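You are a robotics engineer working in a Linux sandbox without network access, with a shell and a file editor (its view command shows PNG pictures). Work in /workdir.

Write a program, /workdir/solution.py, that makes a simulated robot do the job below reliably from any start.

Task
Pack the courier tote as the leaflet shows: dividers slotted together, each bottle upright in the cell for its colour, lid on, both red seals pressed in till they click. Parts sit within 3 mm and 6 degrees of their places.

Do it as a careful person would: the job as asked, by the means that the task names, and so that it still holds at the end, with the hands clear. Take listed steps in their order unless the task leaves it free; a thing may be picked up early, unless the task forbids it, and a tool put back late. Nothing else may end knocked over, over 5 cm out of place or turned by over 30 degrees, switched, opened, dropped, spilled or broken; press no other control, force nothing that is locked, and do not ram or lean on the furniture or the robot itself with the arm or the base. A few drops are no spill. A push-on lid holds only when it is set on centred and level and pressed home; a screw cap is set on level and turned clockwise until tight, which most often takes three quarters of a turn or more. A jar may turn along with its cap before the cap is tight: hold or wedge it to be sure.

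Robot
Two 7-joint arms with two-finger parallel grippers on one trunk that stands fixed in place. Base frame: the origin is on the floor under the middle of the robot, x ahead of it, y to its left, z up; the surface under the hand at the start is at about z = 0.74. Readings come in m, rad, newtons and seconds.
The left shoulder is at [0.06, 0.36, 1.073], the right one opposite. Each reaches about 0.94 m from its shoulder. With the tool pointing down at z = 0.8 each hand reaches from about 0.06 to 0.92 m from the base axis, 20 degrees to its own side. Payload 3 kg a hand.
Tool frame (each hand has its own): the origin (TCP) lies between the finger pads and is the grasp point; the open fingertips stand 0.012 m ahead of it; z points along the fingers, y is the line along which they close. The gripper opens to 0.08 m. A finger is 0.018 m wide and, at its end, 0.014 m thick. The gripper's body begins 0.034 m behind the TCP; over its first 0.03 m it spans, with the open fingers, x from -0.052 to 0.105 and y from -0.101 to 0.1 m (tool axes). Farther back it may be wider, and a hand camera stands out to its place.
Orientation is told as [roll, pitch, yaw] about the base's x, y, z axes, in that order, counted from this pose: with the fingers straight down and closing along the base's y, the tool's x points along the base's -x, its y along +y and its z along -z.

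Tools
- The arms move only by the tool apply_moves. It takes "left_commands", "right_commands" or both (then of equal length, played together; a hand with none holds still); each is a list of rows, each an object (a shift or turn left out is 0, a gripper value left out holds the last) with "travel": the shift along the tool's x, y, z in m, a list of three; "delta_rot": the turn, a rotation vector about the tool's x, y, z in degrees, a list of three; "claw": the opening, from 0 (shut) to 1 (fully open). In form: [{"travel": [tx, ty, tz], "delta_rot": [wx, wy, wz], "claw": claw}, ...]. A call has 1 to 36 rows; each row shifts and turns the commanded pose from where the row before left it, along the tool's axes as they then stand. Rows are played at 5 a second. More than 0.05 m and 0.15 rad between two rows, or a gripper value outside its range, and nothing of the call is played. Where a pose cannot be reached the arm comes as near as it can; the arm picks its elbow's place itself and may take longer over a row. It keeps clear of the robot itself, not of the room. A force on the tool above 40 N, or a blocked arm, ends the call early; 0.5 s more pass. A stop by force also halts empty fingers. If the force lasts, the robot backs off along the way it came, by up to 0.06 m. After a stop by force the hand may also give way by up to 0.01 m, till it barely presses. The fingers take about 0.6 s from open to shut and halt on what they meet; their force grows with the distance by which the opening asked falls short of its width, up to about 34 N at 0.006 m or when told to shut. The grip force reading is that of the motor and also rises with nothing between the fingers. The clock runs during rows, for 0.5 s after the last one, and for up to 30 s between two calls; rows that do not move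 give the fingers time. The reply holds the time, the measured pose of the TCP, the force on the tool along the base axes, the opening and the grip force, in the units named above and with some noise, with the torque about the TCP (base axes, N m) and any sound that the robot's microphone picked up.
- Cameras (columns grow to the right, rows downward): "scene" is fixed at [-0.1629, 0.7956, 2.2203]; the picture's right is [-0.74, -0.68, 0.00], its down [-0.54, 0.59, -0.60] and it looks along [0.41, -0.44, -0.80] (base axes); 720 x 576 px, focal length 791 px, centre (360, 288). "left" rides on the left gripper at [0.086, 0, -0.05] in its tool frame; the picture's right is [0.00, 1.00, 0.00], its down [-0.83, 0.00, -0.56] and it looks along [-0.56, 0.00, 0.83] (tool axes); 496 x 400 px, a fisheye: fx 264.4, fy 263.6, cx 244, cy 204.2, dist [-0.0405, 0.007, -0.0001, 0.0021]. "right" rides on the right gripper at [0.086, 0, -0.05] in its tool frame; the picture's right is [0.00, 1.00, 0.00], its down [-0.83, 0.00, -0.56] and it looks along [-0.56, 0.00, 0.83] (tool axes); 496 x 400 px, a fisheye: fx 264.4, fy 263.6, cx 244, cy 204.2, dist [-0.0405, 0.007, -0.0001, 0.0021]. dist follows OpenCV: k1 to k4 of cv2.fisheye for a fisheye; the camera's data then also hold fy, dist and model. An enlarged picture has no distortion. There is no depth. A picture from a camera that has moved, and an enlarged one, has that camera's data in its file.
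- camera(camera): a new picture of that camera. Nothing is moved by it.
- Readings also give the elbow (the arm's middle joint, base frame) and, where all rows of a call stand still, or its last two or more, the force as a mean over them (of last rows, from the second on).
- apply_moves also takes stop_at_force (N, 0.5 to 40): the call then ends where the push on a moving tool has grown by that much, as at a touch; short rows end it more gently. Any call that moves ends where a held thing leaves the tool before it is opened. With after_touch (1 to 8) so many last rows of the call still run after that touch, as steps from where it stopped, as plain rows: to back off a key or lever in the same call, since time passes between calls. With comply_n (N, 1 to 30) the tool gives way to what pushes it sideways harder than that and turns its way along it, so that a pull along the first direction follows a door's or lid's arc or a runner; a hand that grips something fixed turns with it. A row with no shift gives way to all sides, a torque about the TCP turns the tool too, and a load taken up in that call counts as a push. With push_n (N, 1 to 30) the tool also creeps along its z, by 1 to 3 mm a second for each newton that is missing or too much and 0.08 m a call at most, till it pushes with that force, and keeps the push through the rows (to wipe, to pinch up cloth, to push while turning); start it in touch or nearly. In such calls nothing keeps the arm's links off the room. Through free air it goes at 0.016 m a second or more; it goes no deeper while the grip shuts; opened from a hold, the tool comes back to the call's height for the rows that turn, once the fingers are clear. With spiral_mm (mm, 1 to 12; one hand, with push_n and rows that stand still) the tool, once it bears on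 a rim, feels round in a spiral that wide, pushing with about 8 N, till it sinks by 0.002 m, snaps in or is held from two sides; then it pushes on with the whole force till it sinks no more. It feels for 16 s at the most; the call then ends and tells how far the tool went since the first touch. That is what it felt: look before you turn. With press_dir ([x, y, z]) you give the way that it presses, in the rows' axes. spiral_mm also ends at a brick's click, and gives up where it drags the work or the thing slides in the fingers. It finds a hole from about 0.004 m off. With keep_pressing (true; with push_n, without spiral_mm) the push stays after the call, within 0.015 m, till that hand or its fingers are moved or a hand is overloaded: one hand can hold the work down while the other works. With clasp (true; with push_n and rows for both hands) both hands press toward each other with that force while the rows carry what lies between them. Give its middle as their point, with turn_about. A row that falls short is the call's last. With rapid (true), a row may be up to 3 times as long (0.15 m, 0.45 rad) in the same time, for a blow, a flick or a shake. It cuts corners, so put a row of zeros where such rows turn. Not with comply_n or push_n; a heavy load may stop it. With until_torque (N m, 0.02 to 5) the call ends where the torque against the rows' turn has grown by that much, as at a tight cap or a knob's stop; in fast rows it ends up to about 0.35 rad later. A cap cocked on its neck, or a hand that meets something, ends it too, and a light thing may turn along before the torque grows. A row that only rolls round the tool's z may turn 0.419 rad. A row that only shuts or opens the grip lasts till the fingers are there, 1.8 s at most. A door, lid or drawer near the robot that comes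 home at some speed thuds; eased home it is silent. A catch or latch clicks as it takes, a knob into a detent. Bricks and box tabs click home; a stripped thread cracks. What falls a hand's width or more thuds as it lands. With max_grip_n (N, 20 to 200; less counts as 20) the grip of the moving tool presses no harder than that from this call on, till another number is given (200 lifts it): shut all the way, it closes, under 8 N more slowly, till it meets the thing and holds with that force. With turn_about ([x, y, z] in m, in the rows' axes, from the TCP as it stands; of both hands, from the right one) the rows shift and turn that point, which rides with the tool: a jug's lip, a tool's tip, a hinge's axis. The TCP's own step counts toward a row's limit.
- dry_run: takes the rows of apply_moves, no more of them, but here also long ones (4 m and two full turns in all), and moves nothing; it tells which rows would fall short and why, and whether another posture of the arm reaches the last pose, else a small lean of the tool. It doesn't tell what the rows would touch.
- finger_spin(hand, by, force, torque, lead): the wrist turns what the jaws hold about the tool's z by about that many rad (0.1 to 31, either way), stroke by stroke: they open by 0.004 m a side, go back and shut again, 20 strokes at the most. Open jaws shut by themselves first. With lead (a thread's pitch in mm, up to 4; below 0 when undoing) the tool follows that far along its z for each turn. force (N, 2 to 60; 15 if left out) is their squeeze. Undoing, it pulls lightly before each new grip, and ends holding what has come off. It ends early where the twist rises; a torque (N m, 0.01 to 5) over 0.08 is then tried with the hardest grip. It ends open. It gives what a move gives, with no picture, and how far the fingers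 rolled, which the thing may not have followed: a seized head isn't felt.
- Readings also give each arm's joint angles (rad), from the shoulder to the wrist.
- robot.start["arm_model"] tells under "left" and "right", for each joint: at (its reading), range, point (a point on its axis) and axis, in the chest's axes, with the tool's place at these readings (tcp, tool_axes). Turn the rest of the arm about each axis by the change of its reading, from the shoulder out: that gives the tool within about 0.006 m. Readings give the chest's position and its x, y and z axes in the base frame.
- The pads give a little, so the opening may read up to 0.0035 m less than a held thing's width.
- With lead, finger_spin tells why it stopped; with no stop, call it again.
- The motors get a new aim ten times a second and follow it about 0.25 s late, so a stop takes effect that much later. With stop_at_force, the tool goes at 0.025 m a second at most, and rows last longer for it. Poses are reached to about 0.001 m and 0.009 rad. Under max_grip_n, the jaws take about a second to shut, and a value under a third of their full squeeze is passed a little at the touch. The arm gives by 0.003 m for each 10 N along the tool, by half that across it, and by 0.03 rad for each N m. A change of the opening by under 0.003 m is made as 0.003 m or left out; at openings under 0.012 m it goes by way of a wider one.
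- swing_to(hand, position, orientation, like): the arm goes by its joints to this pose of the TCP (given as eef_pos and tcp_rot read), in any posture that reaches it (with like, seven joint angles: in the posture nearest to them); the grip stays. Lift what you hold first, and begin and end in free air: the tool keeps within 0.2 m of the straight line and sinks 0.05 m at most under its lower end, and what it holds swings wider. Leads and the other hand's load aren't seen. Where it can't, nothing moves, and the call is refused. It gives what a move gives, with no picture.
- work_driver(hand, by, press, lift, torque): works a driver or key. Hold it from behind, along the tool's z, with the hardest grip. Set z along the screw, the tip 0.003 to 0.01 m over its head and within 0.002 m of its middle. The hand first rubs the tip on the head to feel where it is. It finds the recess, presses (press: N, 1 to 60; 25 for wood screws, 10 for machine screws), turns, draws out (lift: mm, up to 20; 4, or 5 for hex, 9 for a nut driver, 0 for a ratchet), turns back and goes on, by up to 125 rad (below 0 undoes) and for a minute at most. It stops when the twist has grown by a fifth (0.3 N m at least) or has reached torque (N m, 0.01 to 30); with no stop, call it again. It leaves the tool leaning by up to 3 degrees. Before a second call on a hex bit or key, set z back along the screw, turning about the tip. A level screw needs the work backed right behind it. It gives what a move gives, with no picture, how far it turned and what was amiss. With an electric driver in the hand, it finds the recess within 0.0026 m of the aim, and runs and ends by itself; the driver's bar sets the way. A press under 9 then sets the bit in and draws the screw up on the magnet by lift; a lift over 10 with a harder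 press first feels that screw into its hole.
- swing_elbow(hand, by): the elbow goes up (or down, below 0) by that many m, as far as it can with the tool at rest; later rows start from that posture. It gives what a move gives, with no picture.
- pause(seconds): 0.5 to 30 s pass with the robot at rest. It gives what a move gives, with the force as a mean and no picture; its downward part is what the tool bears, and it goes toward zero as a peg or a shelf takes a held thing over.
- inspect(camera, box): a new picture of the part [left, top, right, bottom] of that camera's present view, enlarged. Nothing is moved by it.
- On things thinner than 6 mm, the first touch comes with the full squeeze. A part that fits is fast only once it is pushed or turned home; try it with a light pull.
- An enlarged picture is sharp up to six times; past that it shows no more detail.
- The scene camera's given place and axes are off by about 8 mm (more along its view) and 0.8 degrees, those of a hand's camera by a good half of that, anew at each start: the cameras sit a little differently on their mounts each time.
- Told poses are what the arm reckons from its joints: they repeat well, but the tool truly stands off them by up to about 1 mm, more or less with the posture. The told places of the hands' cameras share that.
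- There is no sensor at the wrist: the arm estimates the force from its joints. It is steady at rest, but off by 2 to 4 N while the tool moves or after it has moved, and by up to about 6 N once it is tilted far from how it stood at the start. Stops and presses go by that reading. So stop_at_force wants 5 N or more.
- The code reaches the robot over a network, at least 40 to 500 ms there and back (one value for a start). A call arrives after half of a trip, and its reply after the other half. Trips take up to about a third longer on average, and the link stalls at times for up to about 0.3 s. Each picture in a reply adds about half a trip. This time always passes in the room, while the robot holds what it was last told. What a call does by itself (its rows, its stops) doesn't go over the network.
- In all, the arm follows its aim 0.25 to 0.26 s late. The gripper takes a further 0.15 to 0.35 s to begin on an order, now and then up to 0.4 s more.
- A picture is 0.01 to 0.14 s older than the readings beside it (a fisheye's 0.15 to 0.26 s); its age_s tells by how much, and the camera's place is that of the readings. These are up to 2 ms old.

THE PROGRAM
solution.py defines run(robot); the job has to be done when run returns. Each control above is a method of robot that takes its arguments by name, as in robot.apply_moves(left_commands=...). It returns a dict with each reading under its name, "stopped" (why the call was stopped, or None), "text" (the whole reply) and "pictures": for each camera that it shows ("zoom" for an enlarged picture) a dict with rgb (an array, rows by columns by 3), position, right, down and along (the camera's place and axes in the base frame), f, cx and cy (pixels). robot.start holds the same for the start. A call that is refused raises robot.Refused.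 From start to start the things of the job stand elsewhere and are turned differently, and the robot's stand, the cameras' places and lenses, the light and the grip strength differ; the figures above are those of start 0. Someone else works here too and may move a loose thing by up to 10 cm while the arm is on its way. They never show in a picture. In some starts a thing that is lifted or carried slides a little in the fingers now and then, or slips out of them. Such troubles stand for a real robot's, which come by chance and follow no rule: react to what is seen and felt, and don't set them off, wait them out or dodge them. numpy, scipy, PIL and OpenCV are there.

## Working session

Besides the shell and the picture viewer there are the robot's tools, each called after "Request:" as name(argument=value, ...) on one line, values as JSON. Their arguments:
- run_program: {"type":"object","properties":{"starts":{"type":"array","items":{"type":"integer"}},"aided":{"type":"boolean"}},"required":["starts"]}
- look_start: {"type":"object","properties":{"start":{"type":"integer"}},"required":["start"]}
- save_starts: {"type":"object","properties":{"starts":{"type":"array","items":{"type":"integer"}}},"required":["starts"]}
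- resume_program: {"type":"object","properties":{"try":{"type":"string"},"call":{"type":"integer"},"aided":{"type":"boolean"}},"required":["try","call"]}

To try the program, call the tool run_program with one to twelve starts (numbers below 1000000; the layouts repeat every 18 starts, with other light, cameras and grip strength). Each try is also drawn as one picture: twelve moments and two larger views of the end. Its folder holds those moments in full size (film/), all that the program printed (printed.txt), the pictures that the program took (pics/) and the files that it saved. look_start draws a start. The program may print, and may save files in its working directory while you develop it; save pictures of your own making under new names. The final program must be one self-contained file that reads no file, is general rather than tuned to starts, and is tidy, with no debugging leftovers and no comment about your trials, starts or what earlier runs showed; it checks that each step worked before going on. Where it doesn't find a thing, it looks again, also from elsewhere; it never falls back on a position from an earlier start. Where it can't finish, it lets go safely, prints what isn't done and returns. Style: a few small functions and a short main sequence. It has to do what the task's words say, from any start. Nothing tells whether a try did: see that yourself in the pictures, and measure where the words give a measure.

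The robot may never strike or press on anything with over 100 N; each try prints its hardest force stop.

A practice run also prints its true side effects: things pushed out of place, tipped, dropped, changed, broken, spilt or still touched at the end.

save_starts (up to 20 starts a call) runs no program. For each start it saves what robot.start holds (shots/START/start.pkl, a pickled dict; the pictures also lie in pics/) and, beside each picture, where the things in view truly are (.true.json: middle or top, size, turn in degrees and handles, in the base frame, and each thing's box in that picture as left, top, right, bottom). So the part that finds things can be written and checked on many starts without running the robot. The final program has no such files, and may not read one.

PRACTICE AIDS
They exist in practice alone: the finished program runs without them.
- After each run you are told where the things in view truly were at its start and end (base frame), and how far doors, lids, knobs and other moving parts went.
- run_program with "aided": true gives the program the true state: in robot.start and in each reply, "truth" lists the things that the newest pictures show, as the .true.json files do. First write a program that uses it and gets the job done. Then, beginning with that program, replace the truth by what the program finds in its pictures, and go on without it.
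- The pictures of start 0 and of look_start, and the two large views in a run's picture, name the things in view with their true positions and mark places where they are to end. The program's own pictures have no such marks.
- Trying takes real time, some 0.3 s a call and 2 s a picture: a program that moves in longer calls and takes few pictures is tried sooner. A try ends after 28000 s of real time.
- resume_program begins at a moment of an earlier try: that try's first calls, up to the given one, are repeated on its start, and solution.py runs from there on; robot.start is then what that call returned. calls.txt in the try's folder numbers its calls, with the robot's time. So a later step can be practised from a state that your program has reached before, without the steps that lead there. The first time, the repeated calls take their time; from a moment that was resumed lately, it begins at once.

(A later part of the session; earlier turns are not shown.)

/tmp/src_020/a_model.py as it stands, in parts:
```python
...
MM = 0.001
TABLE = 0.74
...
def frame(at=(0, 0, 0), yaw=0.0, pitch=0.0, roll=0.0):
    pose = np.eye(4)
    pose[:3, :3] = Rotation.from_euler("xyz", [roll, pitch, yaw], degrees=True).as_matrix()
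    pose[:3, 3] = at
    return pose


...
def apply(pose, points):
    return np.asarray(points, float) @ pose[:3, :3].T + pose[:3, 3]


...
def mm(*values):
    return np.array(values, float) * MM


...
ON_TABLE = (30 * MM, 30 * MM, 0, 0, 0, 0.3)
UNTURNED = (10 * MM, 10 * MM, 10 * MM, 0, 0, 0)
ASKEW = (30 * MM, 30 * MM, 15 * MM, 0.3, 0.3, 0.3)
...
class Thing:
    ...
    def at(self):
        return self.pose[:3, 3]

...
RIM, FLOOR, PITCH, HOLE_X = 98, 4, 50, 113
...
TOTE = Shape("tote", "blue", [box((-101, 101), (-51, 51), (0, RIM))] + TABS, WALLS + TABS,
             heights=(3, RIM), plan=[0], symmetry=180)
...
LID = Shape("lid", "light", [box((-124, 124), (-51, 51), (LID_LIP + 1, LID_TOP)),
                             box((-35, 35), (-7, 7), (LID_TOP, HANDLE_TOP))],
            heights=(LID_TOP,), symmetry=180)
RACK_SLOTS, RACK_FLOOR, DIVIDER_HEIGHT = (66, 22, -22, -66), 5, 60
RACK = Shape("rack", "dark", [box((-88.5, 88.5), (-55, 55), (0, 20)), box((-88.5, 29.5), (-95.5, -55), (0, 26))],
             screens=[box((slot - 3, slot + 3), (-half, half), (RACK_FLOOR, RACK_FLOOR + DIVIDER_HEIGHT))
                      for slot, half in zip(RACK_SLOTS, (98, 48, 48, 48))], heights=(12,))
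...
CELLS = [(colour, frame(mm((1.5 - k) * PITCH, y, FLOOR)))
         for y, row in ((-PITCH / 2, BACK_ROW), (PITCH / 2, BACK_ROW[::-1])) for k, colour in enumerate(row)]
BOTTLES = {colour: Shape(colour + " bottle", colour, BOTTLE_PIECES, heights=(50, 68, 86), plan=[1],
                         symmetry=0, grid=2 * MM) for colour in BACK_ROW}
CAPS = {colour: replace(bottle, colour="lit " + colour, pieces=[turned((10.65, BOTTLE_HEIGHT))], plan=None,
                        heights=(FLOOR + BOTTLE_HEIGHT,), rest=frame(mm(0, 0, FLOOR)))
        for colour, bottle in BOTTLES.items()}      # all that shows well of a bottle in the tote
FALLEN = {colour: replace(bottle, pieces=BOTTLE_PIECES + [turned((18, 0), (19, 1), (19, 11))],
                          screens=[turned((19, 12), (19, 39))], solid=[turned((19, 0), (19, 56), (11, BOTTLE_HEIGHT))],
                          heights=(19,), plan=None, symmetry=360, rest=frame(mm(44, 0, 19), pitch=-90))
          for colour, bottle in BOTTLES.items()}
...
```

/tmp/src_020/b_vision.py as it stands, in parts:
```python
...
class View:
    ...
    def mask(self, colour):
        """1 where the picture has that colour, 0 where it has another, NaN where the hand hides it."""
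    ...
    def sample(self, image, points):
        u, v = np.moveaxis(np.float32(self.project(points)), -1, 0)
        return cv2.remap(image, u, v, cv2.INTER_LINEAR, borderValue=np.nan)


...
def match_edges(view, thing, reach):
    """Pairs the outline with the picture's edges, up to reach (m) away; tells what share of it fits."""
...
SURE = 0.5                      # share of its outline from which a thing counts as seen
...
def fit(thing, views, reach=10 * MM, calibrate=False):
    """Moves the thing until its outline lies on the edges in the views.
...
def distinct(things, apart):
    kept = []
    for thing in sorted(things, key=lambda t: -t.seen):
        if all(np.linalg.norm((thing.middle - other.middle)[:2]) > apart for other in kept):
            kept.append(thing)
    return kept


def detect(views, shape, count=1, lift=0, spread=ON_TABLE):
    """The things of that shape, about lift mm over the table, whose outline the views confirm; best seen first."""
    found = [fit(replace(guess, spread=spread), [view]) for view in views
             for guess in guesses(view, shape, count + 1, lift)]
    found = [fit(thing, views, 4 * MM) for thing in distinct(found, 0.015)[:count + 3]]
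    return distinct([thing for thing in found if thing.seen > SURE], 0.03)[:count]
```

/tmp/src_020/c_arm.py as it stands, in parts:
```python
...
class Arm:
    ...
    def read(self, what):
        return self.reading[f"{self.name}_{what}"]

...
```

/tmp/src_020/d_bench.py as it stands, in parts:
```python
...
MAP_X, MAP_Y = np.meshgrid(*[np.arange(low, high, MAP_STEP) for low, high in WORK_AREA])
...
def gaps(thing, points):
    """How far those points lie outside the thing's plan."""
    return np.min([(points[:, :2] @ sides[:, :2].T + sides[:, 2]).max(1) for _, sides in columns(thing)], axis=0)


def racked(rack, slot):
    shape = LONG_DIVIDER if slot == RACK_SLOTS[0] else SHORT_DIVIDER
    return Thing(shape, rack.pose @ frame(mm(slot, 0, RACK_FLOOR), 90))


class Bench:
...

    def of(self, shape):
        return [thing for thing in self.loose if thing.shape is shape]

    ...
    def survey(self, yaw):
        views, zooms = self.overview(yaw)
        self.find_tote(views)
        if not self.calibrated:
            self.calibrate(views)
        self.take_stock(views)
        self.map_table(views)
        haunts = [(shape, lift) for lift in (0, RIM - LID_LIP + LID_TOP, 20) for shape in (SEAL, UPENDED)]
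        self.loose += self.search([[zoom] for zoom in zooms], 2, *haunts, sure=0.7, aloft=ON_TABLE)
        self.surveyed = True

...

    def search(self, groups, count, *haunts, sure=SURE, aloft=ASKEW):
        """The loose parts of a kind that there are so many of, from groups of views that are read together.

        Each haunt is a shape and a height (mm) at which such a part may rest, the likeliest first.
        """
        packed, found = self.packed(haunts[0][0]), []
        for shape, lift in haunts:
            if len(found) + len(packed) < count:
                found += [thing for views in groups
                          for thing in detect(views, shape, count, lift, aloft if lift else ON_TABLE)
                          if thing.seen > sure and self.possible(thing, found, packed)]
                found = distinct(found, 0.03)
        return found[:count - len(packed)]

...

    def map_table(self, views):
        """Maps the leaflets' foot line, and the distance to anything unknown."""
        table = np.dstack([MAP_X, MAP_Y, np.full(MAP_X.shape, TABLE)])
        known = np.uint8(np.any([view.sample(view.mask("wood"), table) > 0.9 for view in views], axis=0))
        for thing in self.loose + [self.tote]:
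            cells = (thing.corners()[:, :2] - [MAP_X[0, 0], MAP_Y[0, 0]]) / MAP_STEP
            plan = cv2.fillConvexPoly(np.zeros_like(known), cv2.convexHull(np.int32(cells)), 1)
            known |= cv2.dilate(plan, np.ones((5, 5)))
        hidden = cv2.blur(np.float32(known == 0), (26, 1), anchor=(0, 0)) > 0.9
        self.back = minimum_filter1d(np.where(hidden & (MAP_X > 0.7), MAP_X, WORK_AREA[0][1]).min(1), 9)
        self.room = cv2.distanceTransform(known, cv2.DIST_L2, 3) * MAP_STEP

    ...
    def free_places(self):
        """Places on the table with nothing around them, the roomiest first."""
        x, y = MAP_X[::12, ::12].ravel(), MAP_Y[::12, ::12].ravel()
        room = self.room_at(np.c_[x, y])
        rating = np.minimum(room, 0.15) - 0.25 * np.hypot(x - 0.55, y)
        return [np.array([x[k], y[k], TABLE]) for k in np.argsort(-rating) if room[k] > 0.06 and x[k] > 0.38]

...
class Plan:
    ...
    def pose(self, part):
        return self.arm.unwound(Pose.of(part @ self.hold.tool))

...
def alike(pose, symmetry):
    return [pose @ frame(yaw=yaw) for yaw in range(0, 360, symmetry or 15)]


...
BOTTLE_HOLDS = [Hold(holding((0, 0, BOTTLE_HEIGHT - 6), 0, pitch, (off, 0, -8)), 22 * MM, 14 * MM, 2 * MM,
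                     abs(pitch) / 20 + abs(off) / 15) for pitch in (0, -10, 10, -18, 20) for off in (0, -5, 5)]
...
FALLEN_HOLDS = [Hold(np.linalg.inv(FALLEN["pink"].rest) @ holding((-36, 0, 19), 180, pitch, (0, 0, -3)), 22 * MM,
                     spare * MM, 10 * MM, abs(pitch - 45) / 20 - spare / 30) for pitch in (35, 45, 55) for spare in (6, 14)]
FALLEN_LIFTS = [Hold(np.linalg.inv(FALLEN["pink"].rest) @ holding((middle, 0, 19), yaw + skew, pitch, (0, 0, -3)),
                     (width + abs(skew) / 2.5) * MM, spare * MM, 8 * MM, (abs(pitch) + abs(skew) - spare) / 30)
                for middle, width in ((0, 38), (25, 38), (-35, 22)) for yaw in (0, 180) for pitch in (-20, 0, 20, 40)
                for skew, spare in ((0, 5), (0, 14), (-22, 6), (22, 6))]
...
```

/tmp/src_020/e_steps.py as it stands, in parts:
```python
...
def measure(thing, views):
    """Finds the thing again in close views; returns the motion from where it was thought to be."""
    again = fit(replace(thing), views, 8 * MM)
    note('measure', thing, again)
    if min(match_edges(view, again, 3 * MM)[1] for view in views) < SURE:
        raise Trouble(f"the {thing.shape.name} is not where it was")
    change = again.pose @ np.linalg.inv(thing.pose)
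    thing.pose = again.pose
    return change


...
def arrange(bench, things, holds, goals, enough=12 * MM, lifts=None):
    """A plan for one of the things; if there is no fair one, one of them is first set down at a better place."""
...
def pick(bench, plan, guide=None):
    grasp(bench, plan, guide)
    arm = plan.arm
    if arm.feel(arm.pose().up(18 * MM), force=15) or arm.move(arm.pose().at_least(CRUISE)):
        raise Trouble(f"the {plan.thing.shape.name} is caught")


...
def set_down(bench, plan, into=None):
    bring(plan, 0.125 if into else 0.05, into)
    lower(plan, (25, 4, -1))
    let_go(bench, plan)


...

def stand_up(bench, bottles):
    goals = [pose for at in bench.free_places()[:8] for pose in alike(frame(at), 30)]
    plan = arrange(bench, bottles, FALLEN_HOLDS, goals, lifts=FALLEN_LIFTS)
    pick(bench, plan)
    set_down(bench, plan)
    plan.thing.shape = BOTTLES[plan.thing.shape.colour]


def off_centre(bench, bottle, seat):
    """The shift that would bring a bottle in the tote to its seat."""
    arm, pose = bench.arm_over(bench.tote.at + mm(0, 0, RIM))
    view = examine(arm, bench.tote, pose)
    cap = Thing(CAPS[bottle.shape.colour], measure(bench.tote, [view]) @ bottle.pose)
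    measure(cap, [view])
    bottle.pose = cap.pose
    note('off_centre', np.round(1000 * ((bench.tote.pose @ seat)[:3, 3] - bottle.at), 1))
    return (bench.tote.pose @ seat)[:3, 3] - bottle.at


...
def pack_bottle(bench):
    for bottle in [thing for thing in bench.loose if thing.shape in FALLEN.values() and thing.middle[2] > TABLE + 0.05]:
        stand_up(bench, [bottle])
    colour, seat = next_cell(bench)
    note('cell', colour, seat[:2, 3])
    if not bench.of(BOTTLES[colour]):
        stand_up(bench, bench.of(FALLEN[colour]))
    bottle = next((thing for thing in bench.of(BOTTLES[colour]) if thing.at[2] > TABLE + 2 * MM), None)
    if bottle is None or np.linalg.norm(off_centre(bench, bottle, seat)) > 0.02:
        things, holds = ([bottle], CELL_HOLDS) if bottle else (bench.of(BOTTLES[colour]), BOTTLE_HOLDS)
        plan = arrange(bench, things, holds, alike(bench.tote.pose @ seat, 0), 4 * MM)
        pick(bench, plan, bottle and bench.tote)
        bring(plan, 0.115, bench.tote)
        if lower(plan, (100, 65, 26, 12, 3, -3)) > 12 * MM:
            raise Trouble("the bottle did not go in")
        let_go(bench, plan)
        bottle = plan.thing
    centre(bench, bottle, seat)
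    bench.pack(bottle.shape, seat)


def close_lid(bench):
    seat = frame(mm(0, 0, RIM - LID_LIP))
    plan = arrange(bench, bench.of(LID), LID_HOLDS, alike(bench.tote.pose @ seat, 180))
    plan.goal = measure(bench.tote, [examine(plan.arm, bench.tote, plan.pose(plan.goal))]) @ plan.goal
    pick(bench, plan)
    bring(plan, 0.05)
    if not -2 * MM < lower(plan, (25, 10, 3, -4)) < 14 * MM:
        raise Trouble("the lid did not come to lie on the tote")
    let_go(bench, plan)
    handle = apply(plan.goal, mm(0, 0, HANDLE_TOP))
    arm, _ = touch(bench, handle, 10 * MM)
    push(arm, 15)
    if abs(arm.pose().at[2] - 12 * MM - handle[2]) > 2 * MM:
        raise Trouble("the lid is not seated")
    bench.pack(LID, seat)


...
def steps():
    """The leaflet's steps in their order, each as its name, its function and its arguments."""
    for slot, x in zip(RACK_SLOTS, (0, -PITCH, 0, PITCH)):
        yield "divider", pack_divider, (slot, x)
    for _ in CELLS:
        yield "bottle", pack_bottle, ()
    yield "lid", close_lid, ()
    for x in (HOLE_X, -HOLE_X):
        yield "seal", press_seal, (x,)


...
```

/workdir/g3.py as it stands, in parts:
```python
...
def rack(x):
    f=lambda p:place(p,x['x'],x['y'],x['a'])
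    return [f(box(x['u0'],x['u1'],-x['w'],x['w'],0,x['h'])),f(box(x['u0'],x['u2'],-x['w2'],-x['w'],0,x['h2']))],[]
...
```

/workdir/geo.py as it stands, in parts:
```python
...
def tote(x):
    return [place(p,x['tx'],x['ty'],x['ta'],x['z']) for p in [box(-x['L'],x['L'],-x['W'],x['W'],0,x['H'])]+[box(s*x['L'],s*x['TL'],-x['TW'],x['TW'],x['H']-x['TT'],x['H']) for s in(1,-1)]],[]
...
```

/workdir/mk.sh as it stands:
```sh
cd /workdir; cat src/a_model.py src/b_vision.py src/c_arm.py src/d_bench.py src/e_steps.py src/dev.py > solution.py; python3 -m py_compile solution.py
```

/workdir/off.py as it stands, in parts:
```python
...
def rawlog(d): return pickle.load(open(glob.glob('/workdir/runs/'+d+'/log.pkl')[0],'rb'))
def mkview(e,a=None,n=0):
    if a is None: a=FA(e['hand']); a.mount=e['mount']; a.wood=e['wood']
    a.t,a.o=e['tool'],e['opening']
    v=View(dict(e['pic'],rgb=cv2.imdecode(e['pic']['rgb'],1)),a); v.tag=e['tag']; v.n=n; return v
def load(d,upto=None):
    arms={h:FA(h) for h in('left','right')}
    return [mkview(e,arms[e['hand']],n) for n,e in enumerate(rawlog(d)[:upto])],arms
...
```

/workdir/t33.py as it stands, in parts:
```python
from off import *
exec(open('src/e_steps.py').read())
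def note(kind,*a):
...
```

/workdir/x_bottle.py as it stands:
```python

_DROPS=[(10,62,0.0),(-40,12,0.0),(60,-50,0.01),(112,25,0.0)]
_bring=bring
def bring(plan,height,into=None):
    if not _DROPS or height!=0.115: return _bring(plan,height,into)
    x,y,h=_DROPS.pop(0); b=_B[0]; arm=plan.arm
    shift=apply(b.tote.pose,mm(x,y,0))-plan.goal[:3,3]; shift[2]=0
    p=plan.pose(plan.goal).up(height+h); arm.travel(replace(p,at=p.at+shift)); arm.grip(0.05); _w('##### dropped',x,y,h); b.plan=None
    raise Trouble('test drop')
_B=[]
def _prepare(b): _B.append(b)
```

```bash
cd /workdir && cat > t37.py <<'E'
from tstock import *
def solid(th,vs):
    pts=apply(th.pose,[p.mean(0) for p in th.shape.pieces]); a=np.array([v.sample(v.mask(th.shape.colour),pts[None])[0].mean() for v in vs]); return np.nanmean(a)
def label(th,vs):
    p=apply(th.pose,mm(0,0,25))+mm(0,0,15); return np.nanmean([v.sample(v.mask(th.shape.colour),p[None,None])[0,0] for v in vs])
def two(f):
    E,T=pickle.load(open(f,'rb')); odd=[t for t in T if 'bottle' in t['name'] and (t['tilt']>10 or t['centre'][2]>0.8)]
    if not odd: return f,[]
    vs=[mkview(e) for e in E]; out=[]; c=odd[0]['name'].split()[0]; out.append(str(odd[0]))
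    for shape,lift,sp in [(BOTTLES[c],0,ON_TABLE),(FALLEN[c],0,ON_TABLE),(CAPS[c],0,ON_TABLE),(BOTTLES[c],64,ON_TABLE)]+[(FALLEN[c],l,ASKEW) for l in (15,70,95,40)]+[(BOTTLES[c],l,ASKEW) for l in (25,64,95)]:
        for th in detect(vs,shape,2,lift,sp):
            p=apply(th.pose,mm(0,0,43.5)); w=[t for t in T if th.shape.name in t['name'] and np.linalg.norm(p-t['centre'])<0.012 and (t['tilt']>30)==(shape is FALLEN[c])]
            out.append('  %s %s lift %d %s seen %.2f solid %.2f label %.2f %s'%('TRUE ' if w and w[0] is odd[0] else 'other' if w else 'false','F' if shape is FALLEN[c] else 'C' if shape is CAPS[c] else 'U',lift,np.round(p,3),th.seen,solid(th,vs),label(th,vs),'ask'*(sp is ASKEW)))
    return f,out
if __name__=='__main__':
    cv2.setNumThreads(1)
    with Pool(2) as p:
        for f,o in p.imap(two,sorted(glob.glob('/tmp/sv/*.pkl'))):
            if o: print(f[8:-4],'\n'.join(o),flush=True)
E
time OMP_NUM_THREADS=1 python3 t37.py 2>&1 | grep -v "other" | cut -c1-130
```

```text
011_start20_929 {'name': 'orange bottle', 'centre': [0.495, 0.144, 0.759], 'size': [0.038, 0.038, 0.087], 'yaw': -119.0, 'tilt': 9
  TRUE  F lift 0 [0.493 0.146 0.759] seen 0.52 solid 0.64 label 0.00 
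  false F lift 15 [ 0.837 -0.467  0.758] seen 0.72 solid 0.88 label 1.00 ask
  TRUE  F lift 15 [0.494 0.145 0.761] seen 0.57 solid 0.56 label 0.00 ask
  false F lift 70 [ 0.835 -0.444  0.773] seen 0.80 solid 0.83 label 0.86 ask
  TRUE  F lift 70 [0.493 0.146 0.762] seen 0.53 solid 0.47 label 0.00 ask
  false F lift 95 [ 0.825 -0.428  0.782] seen 0.70 solid 0.69 label 0.62 ask
  TRUE  F lift 40 [0.493 0.145 0.761] seen 0.59 solid 0.52 label 0.00 ask
  false U lift 64 [0.477 0.153 0.741] seen 0.53 solid 0.62 label 0.50 ask
014_start24_433 {'name': 'orange bottle', 'centre': [0.681, 0.098, 0.759], 'size': [0.038, 0.038, 0.087], 'yaw': -149.0, 'tilt': 9
  TRUE  F lift 0 [0.68  0.098 0.759] seen 0.79 solid 0.64 label 0.00 
  false F lift 0 [ 0.689 -0.288  0.759] seen 0.53 solid 0.38 label 1.00 
  false C lift 0 [ 0.729 -0.412  0.788] seen 0.79 solid 0.72 label 0.55 
  false F lift 15 [ 0.69  -0.287  0.77 ] seen 1.00 solid 0.84 label 0.62 ask
  TRUE  F lift 15 [0.68  0.098 0.761] seen 0.86 solid 0.61 label 0.00 ask
  false F lift 70 [ 0.792 -0.554  0.764] seen 0.98 solid 1.00 label 1.00 ask
  TRUE  F lift 70 [0.68  0.098 0.76 ] seen 0.85 solid 0.62 label 0.00 ask
  TRUE  F lift 95 [0.68  0.099 0.761] seen 0.84 solid 0.60 label 0.00 ask
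  false F lift 95 [ 0.655 -0.218  0.83 ] seen 0.51 solid 0.38 label 0.67 ask
  false F lift 40 [ 0.793 -0.555  0.764] seen 0.94 solid 1.00 label 1.00 ask
  TRUE  F lift 40 [0.68  0.098 0.761] seen 0.85 solid 0.61 label 0.00 ask
  false U lift 25 [0.675 0.11  0.736] seen 0.54 solid 0.68 label 0.67 ask
  false U lift 64 [0.68  0.098 0.76 ] seen 0.94 solid 0.57 label 0.00 ask
014_start44_419 {'name': 'orange bottle', 'centre': [0.533, -0.395, 0.759], 'size': [0.038, 0.038, 0.087], 'yaw': 19.0, 'tilt': 90
  TRUE  F lift 0 [ 0.532 -0.395  0.759] seen 0.75 solid 0.73 label 0.00 
  false C lift 0 [ 0.409 -0.039  0.788] seen 0.58 solid 0.83 label 0.17 
  TRUE  F lift 15 [ 0.532 -0.396  0.758] seen 0.78 solid 0.73 label 0.00 ask
  false F lift 15 [ 0.494 -0.243  0.871] seen 0.66 solid 0.67 label 0.50 ask
  TRUE  F lift 70 [ 0.532 -0.396  0.758] seen 0.78 solid 0.73 label 0.00 ask
  false F lift 70 [ 0.494 -0.245  0.867] seen 0.64 solid 0.67 label 0.59 ask
  false F lift 95 [ 0.492 -0.236  0.881] seen 0.62 solid 0.64 label 0.60 ask
  TRUE  F lift 40 [ 0.532 -0.396  0.759] seen 0.78 solid 0.73 label 0.00 ask
  false F lift 40 [ 0.5   -0.257  0.794] seen 0.59 solid 0.61 label 0.83 ask
014_start51_341 {'name': 'pink bottle', 'centre': [0.655, -0.237, 0.759], 'size': [0.038, 0.038, 0.087], 'yaw': -1.0, 'tilt': 90, 
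  false F lift 0 [ 0.576 -0.36   0.759] seen 0.73 solid 0.55 label 0.25 
  TRUE  F lift 0 [ 0.654 -0.236  0.759] seen 0.61 solid 0.71 label 0.00 
  false C lift 0 [ 0.617 -0.24   0.788] seen 0.61 solid 0.38 label 0.00 
  TRUE  F lift 15 [ 0.655 -0.235  0.76 ] seen 0.72 solid 0.71 label 0.00 ask
  false F lift 70 [ 0.576 -0.281  0.819] seen 0.83 solid 0.69 label 0.91 ask
  TRUE  F lift 70 [ 0.656 -0.236  0.76 ] seen 0.70 solid 0.71 label 0.00 ask
  false F lift 95 [ 0.576 -0.281  0.819] seen 0.79 solid 0.64 label 0.92 ask
  false F lift 95 [ 0.572 -0.249  0.85 ] seen 0.73 solid 0.25 label 0.00 ask
  false F lift 40 [ 0.575 -0.316  0.788] seen 0.84 solid 0.72 label 0.40 ask
  TRUE  F lift 40 [ 0.655 -0.235  0.76 ] seen 0.76 solid 0.71 label 0.00 ask
  false U lift 25 [ 0.654 -0.24   0.737] seen 0.59 solid 0.80 label 0.57 ask
  false U lift 64 [ 0.647 -0.21   0.771] seen 0.53 solid 0.63 label 1.00 ask
015_start37_586 {'name': 'purple bottle', 'centre': [0.406, -0.238, 0.759], 'size': [0.038, 0.038, 0.087], 'yaw': 15.0, 'tilt': 90
  TRUE  F lift 0 [ 0.406 -0.234  0.759] seen 0.82 solid 0.83 label 0.00 
  TRUE  F lift 15 [ 0.406 -0.234  0.759] seen 0.85 solid 0.83 label 0.00 ask
  false F lift 15 [0.637 0.013 0.782] seen 0.66 solid 0.62 label 0.14 ask
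  TRUE  F lift 70 [ 0.406 -0.234  0.759] seen 0.85 solid 0.83 label 0.00 ask
  TRUE  F lift 95 [ 0.406 -0.234  0.759] seen 0.84 solid 0.83 label 0.00 ask
  TRUE  F lift 40 [ 0.406 -0.234  0.759] seen 0.81 solid 0.83 label 0.00 ask
  false U lift 64 [ 0.637 -0.007  0.772] seen 0.53 solid 0.76 label 0.50 ask
  false U lift 95 [ 0.638 -0.007  0.773] seen 0.55 solid 0.77 label 0.50 ask
015_start44_690 {'name': 'pink bottle', 'centre': [0.672, -0.399, 0.759], 'size': [0.038, 0.038, 0.087], 'yaw': 104.0, 'tilt': 90,
  TRUE  F lift 0 [ 0.671 -0.399  0.759] seen 0.66 solid 1.00 label 0.00 
  TRUE  F lift 15 [ 0.671 -0.399  0.76 ] seen 0.68 solid 1.00 label 0.00 ask
  TRUE  F lift 70 [ 0.671 -0.398  0.761] seen 0.70 solid 1.00 label 0.00 ask
  TRUE  F lift 95 [ 0.671 -0.399  0.76 ] seen 0.70 solid 1.00 label 0.00 ask
  TRUE  F lift 40 [ 0.671 -0.398  0.762] seen 0.71 solid 1.00 label 0.00 ask
  false F lift 40 [ 0.444 -0.048  0.806] seen 0.52 solid 0.73 label 0.80 ask
015_start51_724 {'name': 'pink bottle', 'centre': [0.642, -0.307, 0.759], 'size': [0.038, 0.038, 0.087], 'yaw': 93.0, 'tilt': 90, 
  TRUE  F lift 0 [ 0.643 -0.305  0.759] seen 0.82 solid 1.00 label 0.00 
  false C lift 0 [ 0.662 -0.229  0.788] seen 0.55 solid 0.32 label 0.00 
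  TRUE  F lift 15 [ 0.643 -0.306  0.76 ] seen 0.88 solid 1.00 label 0.00 ask
  TRUE  F lift 70 [ 0.643 -0.306  0.759] seen 0.89 solid 1.00 label 0.00 ask
  TRUE  F lift 95 [ 0.643 -0.306  0.76 ] seen 0.88 solid 1.00 label 0.00 ask
  TRUE  F lift 40 [ 0.643 -0.305  0.76 ] seen 0.88 solid 1.00 label 0.00 ask
  false F lift 40 [0.655 0.13  0.79 ] seen 0.53 solid 0.74 label 0.55 ask
021_start55_1025 {'name': 'orange bottle', 'centre': [0.606, -0.082, 0.847], 'size': [0.038, 0.038, 0.087], 'yaw': -85.0, 'tilt': 
  false F lift 0 [ 0.74  -0.617  0.759] seen 0.80 solid 0.67 label 0.43 
  false C lift 0 [0.737 0.039 0.788] seen 0.56 solid 0.32 label 0.00 
  TRUE  U lift 64 [ 0.606 -0.082  0.848] seen 0.98 solid 1.00 label 1.00 
  false F lift 15 [ 0.635 -0.093  0.838] seen 0.54 solid 0.48 label 1.00 ask
  false F lift 70 [ 0.604 -0.076  0.855] seen 0.53 solid 0.53 label 0.67 ask
  false F lift 95 [ 0.718 -0.476  0.839] seen 0.54 solid 0.18 label 0.00 ask
  false F lift 40 [ 0.606 -0.085  0.845] seen 0.69 solid 0.78 label 1.00 ask
  false F lift 40 [ 0.603 -0.046  0.837] seen 0.51 solid 0.47 label 0.74 ask
  TRUE  U lift 25 [ 0.606 -0.082  0.848] seen 0.96 solid 1.00 label 1.00 ask
  TRUE  U lift 64 [ 0.606 -0.082  0.848] seen 0.96 solid 1.00 label 1.00 ask
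  TRUE  U lift 95 [ 0.606 -0.082  0.848] seen 0.96 solid 1.00 label 1.00 ask
021_start55_1126 {'name': 'orange bottle', 'centre': [0.606, -0.082, 0.847], 'size': [0.038, 0.038, 0.087], 'yaw': -85.0, 'tilt': 
  TRUE  U lift 64 [ 0.606 -0.082  0.848] seen 0.99 solid 0.95 label 0.92 
  false F lift 15 [ 0.606 -0.079  0.855] seen 0.58 solid 0.53 label 0.91 ask
  false F lift 15 [ 0.636 -0.05   0.817] seen 0.50 solid 0.58 label 0.17 ask
  false F lift 70 [ 0.603 -0.077  0.858] seen 0.59 solid 0.50 label 0.41 ask
  false F lift 95 [ 0.609 -0.092  0.856] seen 0.71 solid 0.50 label 0.29 ask
  false F lift 40 [ 0.614 -0.113  0.85 ] seen 0.61 solid 0.40 label 0.82 ask
  TRUE  U lift 25 [ 0.606 -0.082  0.848] seen 0.98 solid 0.95 label 0.92 ask
  TRUE  U lift 64 [ 0.606 -0.082  0.848] seen 0.98 solid 0.95 label 0.92 ask
  TRUE  U lift 95 [ 0.606 -0.082  0.848] seen 0.98 solid 0.95 label 0.92 ask
021_start55_1237 {'name': 'orange bottle', 'centre': [0.606, -0.082, 0.847], 'size': [0.038, 0.038, 0.087], 'yaw': -85.0, 'tilt': 
  false F lift 0 [ 0.738 -0.595  0.759] seen 0.66 solid 0.67 label 1.00 
  TRUE  U lift 64 [ 0.606 -0.082  0.848] seen 0.95 solid 0.97 label 1.00 
  false F lift 15 [ 0.6   -0.062  0.839] seen 0.57 solid 0.71 label 0.36 ask
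  false F lift 15 [ 0.624 -0.081  0.83 ] seen 0.54 solid 0.45 label 1.00 ask
  false F lift 70 [ 0.607 -0.088  0.869] seen 0.61 solid 0.48 label 1.00 ask
  false F lift 95 [ 0.604 -0.076  0.854] seen 0.53 solid 0.52 label 0.64 ask
  false F lift 40 [ 0.601 -0.063  0.84 ] seen 0.63 solid 0.70 label 0.38 ask
  false F lift 40 [ 0.722 -0.538  0.786] seen 0.51 solid 0.51 label 0.66 ask
  TRUE  U lift 25 [ 0.606 -0.083  0.848] seen 0.95 solid 0.96 label 1.00 ask
  TRUE  U lift 64 [ 0.606 -0.083  0.847] seen 0.95 solid 0.96 label 1.00 ask
  TRUE  U lift 95 [ 0.606 -0.082  0.848] seen 0.94 solid 0.97 label 1.00 ask
021_start55_1344 {'name': 'orange bottle', 'centre': [0.606, -0.082, 0.847], 'size': [0.038, 0.038, 0.087], 'yaw': -85.0, 'tilt': 
  false C lift 0 [ 0.645 -0.174  0.788] seen 0.53 solid 0.63 label 0.44 
  TRUE  U lift 64 [ 0.606 -0.082  0.848] seen 0.97 solid 0.96 label 1.00 
  false F lift 15 [ 0.604 -0.072  0.847] seen 0.65 solid 0.58 label 0.41 ask
  false F lift 15 [ 0.644 -0.035  0.804] seen 0.60 solid 0.53 label 0.08 ask
  false F lift 70 [ 0.609 -0.092  0.855] seen 0.56 solid 0.55 label 0.36 ask
  false F lift 95 [ 0.606 -0.083  0.848] seen 0.87 solid 0.73 label 1.00 ask
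  false F lift 95 [ 0.661 -0.54   0.855] seen 0.58 solid 0.50 label 0.50 ask
  false F lift 40 [ 0.605 -0.077  0.851] seen 0.66 solid 0.54 label 0.70 ask
  false F lift 40 [ 0.645 -0.034  0.803] seen 0.55 solid 0.53 label 0.08 ask
  TRUE  U lift 25 [ 0.606 -0.082  0.848] seen 0.96 solid 0.95 label 1.00 ask
  TRUE  U lift 64 [ 0.606 -0.082  0.848] seen 0.96 solid 0.95 label 1.00 ask
  TRUE  U lift 95 [ 0.606 -0.082  0.848] seen 0.96 solid 0.95 label 1.00 ask
021_start55_1443 {'name': 'orange bottle', 'centre': [0.606, -0.082, 0.847], 'size': [0.038, 0.038, 0.087], 'yaw': -85.0, 'tilt': 
  TRUE  U lift 64 [ 0.606 -0.082  0.848] seen 0.99 solid 0.95 label 1.00 
  false F lift 15 [ 0.605 -0.078  0.855] seen 0.64 solid 0.50 label 0.70 ask
  false F lift 70 [ 0.609 -0.091  0.856] seen 0.57 solid 0.55 label 0.36 ask
  false F lift 40 [ 0.608 -0.084  0.864] seen 0.58 solid 0.48 label 1.00 ask
  TRUE  U lift 25 [ 0.606 -0.082  0.848] seen 0.99 solid 0.96 label 1.00 ask
  TRUE  U lift 64 [ 0.606 -0.082  0.848] seen 0.99 solid 0.96 label 1.00 ask
  TRUE  U lift 95 [ 0.606 -0.082  0.848] seen 0.99 solid 0.96 label 1.00 ask
021_start55_1561 {'name': 'orange bottle', 'centre': [0.606, -0.082, 0.847], 'size': [0.038, 0.038, 0.087], 'yaw': -85.0, 'tilt': 
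  false C lift 0 [ 0.616 -0.03   0.788] seen 0.52 solid 0.20 label 0.08 
  TRUE  U lift 64 [ 0.606 -0.082  0.848] seen 1.00 solid 0.94 label 1.00 
  false F lift 15 [ 0.634 -0.051  0.814] seen 0.56 solid 0.61 label 0.26 ask
  false F lift 15 [ 0.602 -0.074  0.864] seen 0.52 solid 0.59 label 0.33 ask
  false F lift 70 [ 0.609 -0.092  0.856] seen 0.78 solid 0.47 label 0.22 ask
  false F lift 95 [ 0.673 -0.531  0.848] seen 0.57 solid 0.33 label 0.33 ask
  false F lift 95 [ 0.601 -0.085  0.858] seen 0.52 solid 0.48 label 0.38 ask
  false F lift 40 [ 0.636 -0.05   0.812] seen 0.56 solid 0.60 label 0.09 ask
  false F lift 40 [ 0.613 -0.099  0.854] seen 0.55 solid 0.72 label 0.16 ask
  TRUE  U lift 25 [ 0.606 -0.082  0.848] seen 0.99 solid 0.94 label 1.00 ask
  false U lift 25 [ 0.645 -0.061  0.775] seen 0.65 solid 0.69 label 0.57 ask
  TRUE  U lift 64 [ 0.606 -0.082  0.848] seen 0.99 solid 0.94 label 1.00 ask
  false U lift 64 [ 0.645 -0.062  0.774] seen 0.64 solid 0.72 label 0.54 ask
  TRUE  U lift 95 [ 0.606 -0.082  0.848] seen 0.99 solid 0.94 label 1.00 ask
021_start55_1649 {'name': 'orange bottle', 'centre': [0.606, -0.082, 0.847], 'size': [0.038, 0.038, 0.087], 'yaw': -85.0, 'tilt': 
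  TRUE  U lift 64 [ 0.606 -0.082  0.848] seen 1.00 solid 1.00 label 1.00 
  false F lift 15 [ 0.749 -0.605  0.761] seen 0.82 solid 0.85 label 1.00 ask
  false F lift 15 [ 0.604 -0.076  0.855] seen 0.55 solid 0.54 label 0.67 ask
  false F lift 70 [ 0.602 -0.048  0.84 ] seen 0.65 solid 0.51 label 1.00 ask
  false F lift 70 [ 0.606 -0.086  0.845] seen 0.60 solid 0.78 label 1.00 ask
  false F lift 95 [ 0.727 -0.529  0.806] seen 0.59 solid 0.41 label 0.05 ask
  false F lift 40 [ 0.602 -0.05   0.841] seen 0.65 solid 0.51 label 1.00 ask
  TRUE  U lift 25 [ 0.606 -0.082  0.848] seen 0.97 solid 1.00 label 1.00 ask
  TRUE  U lift 64 [ 0.606 -0.082  0.848] seen 0.97 solid 1.00 label 1.00 ask
  TRUE  U lift 95 [ 0.606 -0.082  0.848] seen 0.97 solid 1.00 label 1.00 ask
021_start55_1761 {'name': 'orange bottle', 'centre': [0.606, -0.082, 0.847], 'size': [0.038, 0.038, 0.087], 'yaw': -85.0, 'tilt': 
  false C lift 0 [ 0.623 -0.113  0.788] seen 0.70 solid 0.20 label 0.27 
  TRUE  U lift 64 [ 0.606 -0.082  0.848] seen 0.97 solid 0.95 label 0.92 
  false F lift 15 [ 0.601 -0.101  0.81 ] seen 0.59 solid 0.44 label 0.14 ask
  false F lift 15 [ 0.614 -0.071  0.861] seen 0.53 solid 0.93 label 0.42 ask
  false F lift 70 [ 0.605 -0.094  0.829] seen 0.60 solid 0.64 label 0.50 ask
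  false F lift 95 [ 0.607 -0.088  0.859] seen 0.74 solid 0.47 label 0.30 ask
  false F lift 40 [ 0.614 -0.115  0.849] seen 0.64 solid 0.40 label 0.76 ask
  false F lift 40 [ 0.607 -0.081  0.864] seen 0.56 solid 0.48 label 0.83 ask
  TRUE  U lift 25 [ 0.606 -0.082  0.848] seen 0.97 solid 0.95 label 0.92 ask
  false U lift 25 [ 0.662 -0.108  0.751] seen 0.55 solid 0.29 label 0.25 ask
  TRUE  U lift 64 [ 0.606 -0.082  0.848] seen 0.97 solid 0.95 label 0.92 ask
  false U lift 64 [ 0.641 -0.065  0.771] seen 0.52 solid 0.82 label 0.42 ask
  TRUE  U lift 95 [ 0.606 -0.082  0.848] seen 0.97 solid 0.95 label 0.92 ask
021_start55_1850 {'name': 'orange bottle', 'centre': [0.606, -0.082, 0.847], 'size': [0.038, 0.038, 0.087], 'yaw': -85.0, 'tilt': 
  false C lift 0 [ 0.618 -0.116  0.788] seen 0.56 solid 0.19 label 0.15 
  TRUE  U lift 64 [ 0.606 -0.082  0.848] seen 0.98 solid 0.97 label 1.00 
  false F lift 15 [ 0.604 -0.075  0.854] seen 0.61 solid 0.54 label 0.64 ask
  false F lift 70 [ 0.601 -0.062  0.84 ] seen 0.51 solid 0.70 label 0.36 ask
  false F lift 40 [ 0.603 -0.069  0.847] seen 0.62 solid 0.59 label 0.36 ask
  false F lift 40 [ 0.614 -0.109  0.846] seen 0.59 solid 0.63 label 0.09 ask
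  TRUE  U lift 25 [ 0.606 -0.082  0.848] seen 0.94 solid 0.98 label 1.00 ask
  TRUE  U lift 64 [ 0.606 -0.082  0.848] seen 0.94 solid 0.98 label 1.00 ask
  TRUE  U lift 95 [ 0.606 -0.082  0.848] seen 0.94 solid 0.98 label 1.00 ask
021_start55_733 {'name': 'orange bottle', 'centre': [0.488, -0.06, 0.759], 'size': [0.038, 0.038, 0.087], 'yaw': -78.0, 'tilt': 90
  TRUE  F lift 0 [ 0.486 -0.061  0.759] seen 0.56 solid 0.59 label 0.00 
  false C lift 0 [ 0.906 -0.634  0.788] seen 0.54 solid 1.00 label 0.00 
  TRUE  F lift 15 [ 0.486 -0.06   0.76 ] seen 0.61 solid 0.59 label 0.00 ask
  TRUE  F lift 70 [ 0.486 -0.06   0.76 ] seen 0.64 solid 0.57 label 0.00 ask
  TRUE  F lift 95 [ 0.486 -0.06   0.759] seen 0.63 solid 0.63 label 0.00 ask
  false F lift 95 [ 0.66  -0.54   0.856] seen 0.56 solid 0.50 label 0.50 ask
  false F lift 40 [ 0.743 -0.593  0.771] seen 0.77 solid 0.95 label 1.00 ask
  TRUE  F lift 40 [ 0.486 -0.06   0.759] seen 0.62 solid 0.60 label 0.00 ask
021_start55_933 {'name': 'orange bottle', 'centre': [0.606, -0.082, 0.847], 'size': [0.038, 0.038, 0.087], 'yaw': -85.0, 'tilt': 0
  false C lift 0 [ 0.735 -0.07   0.788] seen 0.59 solid 0.40 label 0.00 
  TRUE  U lift 64 [ 0.606 -0.082  0.848] seen 0.99 solid 0.94 label 1.00 
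  false F lift 15 [ 0.613 -0.102  0.808] seen 0.62 solid 0.47 label 0.92 ask
  false F lift 15 [ 0.636 -0.049  0.811] seen 0.51 solid 0.58 label 0.09 ask
  false F lift 70 [ 0.606 -0.084  0.847] seen 0.76 solid 0.74 label 1.00 ask
  false F lift 70 [ 0.737 -0.583  0.791] seen 0.52 solid 0.78 label 0.33 ask
  false F lift 95 [ 0.609 -0.088  0.848] seen 1.26 solid 0.48 label 0.42 ask
  false F lift 40 [ 0.618 -0.12   0.844] seen 0.74 solid 0.42 label 0.33 ask
  false F lift 40 [ 0.58  -0.097  0.843] seen 0.62 solid 0.43 label 1.00 ask
  TRUE  U lift 25 [ 0.606 -0.082  0.848] seen 0.99 solid 0.94 label 1.00 ask
  TRUE  U lift 64 [ 0.606 -0.082  0.848] seen 0.99 solid 0.94 label 1.00 ask
  false U lift 64 [ 0.644 -0.061  0.775] seen 0.61 solid 0.68 label 0.55 ask
  TRUE  U lift 95 [ 0.606 -0.082  0.848] seen 0.99 solid 0.94 label 1.00 ask
  false U lift 95 [ 0.645 -0.061  0.772] seen 0.63 solid 0.67 label 0.55 ask
real	3m54.978s
user	7m32.505s
sys	0m6.529s
```

```bash
cd /workdir && python3 - <<'E'
import re
def sub(f,a,b,n=1):
    s=open(f).read(); assert s.count(a)==n,(f,a,s.count(a)); open(f,'w').write(s.replace(a,b))
D='src/d_bench.py'; V='src/b_vision.py'; S='src/e_steps.py'
s=open(D).read()
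a=s.index('    def search(self'); b=s.index('    def map_table')
s=s[:a]+'''    def search(self, groups, count, level, askew=(), sure=SURE):
        """The loose parts of a kind that there are so many of, from groups of views that are read together.

        Both level and askew list how such a part may rest, as a shape and a height (mm), the likeliest first.
        """
        packed, found = self.packed(level[0][0]), []
        for haunts, spread in ((level, ON_TABLE), (askew, ASKEW)):
            for shape, lift in haunts:
                if len(found) + len(packed) < count:
                    found += [thing for views in groups for thing in detect(views, shape, count, lift, spread)
                              if thing.seen > sure and self.possible(thing, found, packed)]
                    found = distinct(found, 0.03)
        return found[:count - len(packed)]

    def possible(self, thing, found, packed):
        """Whether the thing is none of those others, nor a picture on a leaflet, nor inside the rack."""
        middle = thing.middle
        return (all(gaps(thing, other.middle[None])[0] > 8 * MM for other in found)
                and all(gaps(rack, middle[None])[0] > 0 or middle[2] > TABLE + 0.02 for rack in self.of(RACK))
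                and all(np.linalg.norm(middle - part.middle) > 0.03 for part in packed)
                and middle[0] < np.interp(middle[1], MAP_Y[:, 0], self.back) + 0.02)

    def over_tote(self, thing):
        return (np.abs(apply(np.linalg.inv(self.tote.pose), thing.middle)[:2]) < mm(101, 51)).all()

    def take_stock(self, views):
        """Lists the larger parts that are still to be packed, also those that have fallen somewhere."""
        self.loose = []
        self.loose += self.search([views], 1, [(RACK, 0)])
        self.loose += [racked(rack, slot) for rack in self.of(RACK) for slot in self.slots]
        self.loose += self.search([views], 1, [(LID, 0)], [(LID, lift) for lift in (10, 95, 50)])
        for colour, bottle in BOTTLES.items():
            level = [(bottle, 0), (bottle, FLOOR + DIVIDER_HEIGHT), (FALLEN[colour], 0), (CAPS[colour], 0)]
            askew = [(FALLEN[colour], lift) for lift in (15, 70, 95, 40)] + [(bottle, lift) for lift in (25, 95)]
            self.loose += self.search([views], 2, level, askew)
            for thing in self.of(bottle) + self.of(CAPS[colour]):
                raised = thing.shape is bottle and fit(replace(thing, spread=UNTURNED), views, 6 * MM)
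                if raised and raised.at[2] > TABLE + 7 * MM:
                    thing.pose = raised.pose
                else:
                    thing.shape, thing.at[2] = bottle, TABLE + FLOOR * MM * self.over_tote(thing)

'''+s[b:]
open(D,'w').write(s)
sub(D,"2, *haunts, sure=0.7, aloft=ON_TABLE)","2, haunts, sure=0.7)")
sub(V,'''def detect(views,''','''def coloured(thing, views):
    """Whether most views show a bottle's colour where it has some, and hardly any where its label is."""
    def share(points):
        shown = np.array([view.sample(view.mask(thing.shape.colour), points[None]) for view in views])
        return np.nansum(shown) / max(np.isfinite(shown).sum(), 1)

    if not thing.shape.name.endswith("bottle"):
        return True
    labels = [apply(thing.pose, piece.mean(0)) + mm(0, 0, 15) for piece in thing.shape.screens]
    return (share(apply(thing.pose, [piece.mean(0) for piece in thing.shape.pieces])) > 0.45
            and all(share(label[None]) < 0.2 for label in labels))


def detect(views,''')
sub(V,"if thing.seen > SURE], 0.03)","if thing.seen > SURE and coloured(thing, views)], 0.03)")
sub(S,'''    if min(match_edges(view, again, 3 * MM)[1] for view in views) < SURE:
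''','''    if (min(match_edges(view, again, 3 * MM)[1] for view in views) < SURE
            or np.linalg.norm(again.middle - thing.middle) > 0.03):
''')
E
time OMP_NUM_THREADS=1 python3 tstock.py > /tmp/stock_new.txt; cut -c1-260 /tmp/stock_new.txt
```

```text
011_start19_360 8s 8v
011_start19_871 5s 8v
011_start20_436 8s 8v
011_start20_729 8s 8v
011_start20_929 11s 9v | ok orange F [0.493, 0.146, 0.759] 0.52
011_start21_356 8s 8v
011_start23_1078 5s 9v
011_start23_791 6s 8v
011_start23_967 4s 8v
011_start24_361 8s 8v
011_start25_335 8s 8v
011_start29_1074 4s 8v
011_start29_344 8s 8v
011_start29_634 7s 8v
011_start30_715 5s 8v
011_start30_908 4s 8v
011_start35_372 9s 9v
011_start35_563 9s 8v
011_start35_744 8s 8v
014_start24_433 12s 9v | ok orange F [0.68, 0.098, 0.759] 0.79
014_start37_408 8s 8v
014_start37_566 8s 8v
014_start40_1036 5s 8v
014_start40_433 8s 8v
014_start40_657 8s 8v
014_start40_746 8s 8v
014_start44_419 12s 9v | ok orange F [0.532, -0.395, 0.759] 0.75
014_start51_341 12s 8v | ok pink b F [0.654, -0.236, 0.759] 0.61
015_start37_586 10s 8v | ok purple F [0.406, -0.234, 0.759] 0.82
015_start40_599 9s 8v
015_start44_622 6s 8v
015_start44_690 9s 8v | ok pink b F [0.671, -0.399, 0.759] 0.66
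015_start51_426 9s 8v
015_start51_724 9s 8v | ok pink b F [0.643, -0.305, 0.759] 0.82
015_start52_341 8s 8v
021_start55_1025 14s 12v | ok orange U [0.606, -0.082, 0.848] 0.98
021_start55_1126 13s 12v | ok orange U [0.606, -0.082, 0.848] 0.99
021_start55_1237 13s 12v | ok orange U [0.606, -0.082, 0.848] 0.95
021_start55_1344 13s 12v | ok orange U [0.606, -0.082, 0.848] 0.97
021_start55_1443 13s 12v | ok orange U [0.606, -0.082, 0.848] 0.99
021_start55_1561 13s 12v | ok orange U [0.606, -0.082, 0.848] 1.00
021_start55_1649 14s 12v | ok orange U [0.606, -0.082, 0.848] 1.00
021_start55_1761 13s 12v | ok orange U [0.606, -0.082, 0.848] 0.97
021_start55_1850 14s 12v | ok orange U [0.606, -0.082, 0.848] 0.98
021_start55_733 16s 12v | ok orange F [0.486, -0.061, 0.759] 0.56
021_start55_933 13s 12v | ok orange U [0.606, -0.082, 0.848] 0.99
real	3m48.810s
user	7m22.143s
sys	0m1.208s
```

```bash
cd /workdir && python3 - <<'E'
import re
def sub(f,a,b,n=1):
    s=open(f).read(); assert s.count(a)==n,(f,a,s.count(a)); open(f,'w').write(s.replace(a,b))
D='src/d_bench.py'; V='src/b_vision.py'; S='src/e_steps.py'
s=open(V).read()
a=s.index('def coloured'); b=s.index('def detect(views')
s=s[:a]+'''def coloured(thing, views):
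    """Where an outline alone may mislead: whether the views also agree on the colours inside it."""
    def share(points):
        shown = np.array([view.sample(view.mask(thing.shape.colour), points[None]) for view in views])
        return np.nansum(shown) / max(np.isfinite(shown).sum(), 1)

    if thing.shape in FALLEN.values() and share(apply(thing.pose, [thing.shape.screens[0].mean(0)]) + mm(0, 0, 15)) > 0.2:
        return False
    vague = thing.spread is ASKEW or thing.shape in CAPS.values()
    return not vague or share(apply(thing.pose, [piece.mean(0) for piece in thing.shape.pieces])) > 0.45


'''+s[b:]
open(V,'w').write(s)

s=open(S).read()
a=s.index('def stand_up'); b=s.index('def off_centre')
s=s[:a]+'''def stand_up(bench, bottles):
    """Sets one of those bottles upright on a free part of the table."""
    goals = [pose for at in bench.free_places()[:8] for pose in alike(frame(at), 30)]
    if any(bottle.shape in BOTTLES.values() for bottle in bottles):
        plan = arrange(bench, bottles, BOTTLE_HOLDS, goals, 4 * MM)
    else:
        plan = arrange(bench, bottles, FALLEN_HOLDS, goals, lifts=FALLEN_LIFTS)
    pick(bench, plan)
    set_down(bench, plan)
    plan.thing.shape = BOTTLES[plan.thing.shape.colour]


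'''+s[b:]
open(S,'w').write(s)
sub(S,'''    for bottle in [thing for thing in bench.loose if thing.shape in FALLEN.values() and thing.middle[2] > TABLE + 0.05]:
        stand_up(bench, [bottle])
''','''    for bottle in filter(bench.over_tote, bench.of(*BOTTLES.values(), *FALLEN.values())):
        if bottle.shape in FALLEN.values() or bottle.at[2] > TABLE + 0.01:
            stand_up(bench, [bottle])
''')
sub(S,"bottle = next((thing for thing in bench.of(BOTTLES[colour]) if thing.at[2] > TABLE + 2 * MM), None)","bottle = next(filter(bench.over_tote, bench.of(BOTTLES[colour])), None)")
sub(D,'''    def of(self, shape):
        return [thing for thing in self.loose if thing.shape is shape]''','''    def of(self, *shapes):
        return [thing for thing in self.loose if thing.shape in shapes]''')
sub(D,"self.of(bottle) + self.of(CAPS[colour])","self.of(bottle, CAPS[colour])")
sub(S,'''def close_lid(bench):''','''def check_cells(bench):
    """Looks at each packed bottle once more, and packs it anew if it has been shifted since."""
    for part in [part for part in bench.seats if part.shape in BOTTLES.values()]:
        bottle = replace(part, pose=bench.tote.pose @ part.pose)
        if np.linalg.norm(off_centre(bench, bottle, part.pose)) > 2.3 * MM:
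            bench.seats.remove(part)
            bench.loose.append(bottle)
            pack_bottle(bench)
    while len(bench.packed(*BOTTLES.values())) < len(CELLS):
        pack_bottle(bench)


def close_lid(bench):''')
sub(S,'''    yield "lid", close_lid, ()''','''    yield "check of the cells", check_cells, ()
    yield "lid", close_lid, ()''')
E
cat > t38.py <<'E'
from off import *
import re
for d in sorted(glob.glob('/workdir/runs/015_start*')):
    run=d.split('/')[-1]; T=[l for l in open(d+'/trace.txt')]; k=next(i for i,l in enumerate(T) if 'close_lid' in l)
    m=[x for x in (re.search(r'measure #(\d+) tote (\[.*?\]) yaw (\S+)',l) for l in T[:k]) if x][-1]
    L=rawlog(run); e=L[int(m[1])]; v=mkview(e); tote=Thing(TOTE,frame(np.array(eval(m[2]))/1000,float(m[3]))); o=[]
    for c,seat in CELLS:
        cap=fit(Thing(CAPS[c],tote.pose@seat),[v],8*MM); t=min((t for t in e['truth'] if c in t['name']),key=lambda t:np.linalg.norm(t['centre'][:2]-cap.at[:2]))
        o.append('%.1f/%.2f'%(1000*np.linalg.norm(cap.at-(tote.pose@seat)[:3,3]),match_edges(v,cap,3*MM)[1]))
    print(run,' '.join(o))
E
python3 t38.py
```

```text
015_start20 0.8/1.00 0.6/1.00 0.2/1.00 1.0/1.00 1.2/1.00 0.8/1.00 0.6/1.00 1.1/1.00
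015_start24 0.9/1.00 0.8/1.00 0.9/1.00 1.2/1.00 2.4/1.00 0.5/1.00 0.9/1.00 1.0/1.00
015_start30 0.8/1.00 0.2/1.00 0.6/1.00 1.6/1.00 0.8/1.00 0.1/1.00 0.8/1.00 0.3/1.00
015_start36 0.3/1.00 0.9/1.00 1.0/1.00 1.3/1.00 0.7/1.00 0.2/1.00 0.6/1.00 0.9/1.00
015_start37 0.5/1.00 0.8/1.00 0.3/1.00 1.0/1.00 0.4/1.00 1.3/1.00 1.0/1.00 0.4/1.00
015_start40 0.6/1.00 0.7/1.00 0.7/1.00 1.2/1.00 1.0/1.00 1.4/1.00 1.4/1.00 1.8/1.00
015_start44 1.4/1.00 0.6/1.00 1.4/1.00 0.2/1.00 0.7/1.00 1.5/1.00 1.5/1.00 0.6/1.00
015_start51 0.5/1.00 0.2/1.00 0.6/1.00 1.0/1.00 0.7/1.00 1.0/1.00 1.2/1.00 0.2/1.00
015_start52 1.4/1.00 0.4/1.00 0.5/1.00 0.1/1.00 0.8/1.00 0.5/1.00 1.2/1.00 0.2/1.00
015_start53 0.5/1.00 1.1/1.00 1.0/1.00 1.1/1.00 0.5/1.00 0.9/0.94 1.0/1.00 0.7/1.00
015_start54 1.1/1.00 0.4/1.00 0.4/1.00 0.6/1.00 0.8/1.00 1.1/1.00 0.7/1.00 1.3/1.00
015_start55 0.6/1.00 1.6/1.00 1.1/1.00 2.0/1.00 0.7/1.00 1.2/1.00 0.3/1.00 0.2/1.00
```

```bash
cd /workdir && awk '$2>858 && $2<868' runs/021_start55/calls.txt; sed -i 's/^_DROPS=.*/_DROPS=[(60,-50,0.01),(112,25,0.0),(-55,40,0.0),(30,-5,0.0),(-10,0,0.03)]/' x_bottle.py; python3 mkres.py 015_start55 9 x_bottle.py && python3 -m py_compile solution.py
```

```text
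520 860.5 s apply_moves
521 861.9 s apply_moves
522 863.2 s pause
523 863.7 s camera
524 865.2 s pause
525 865.4 s camera
```

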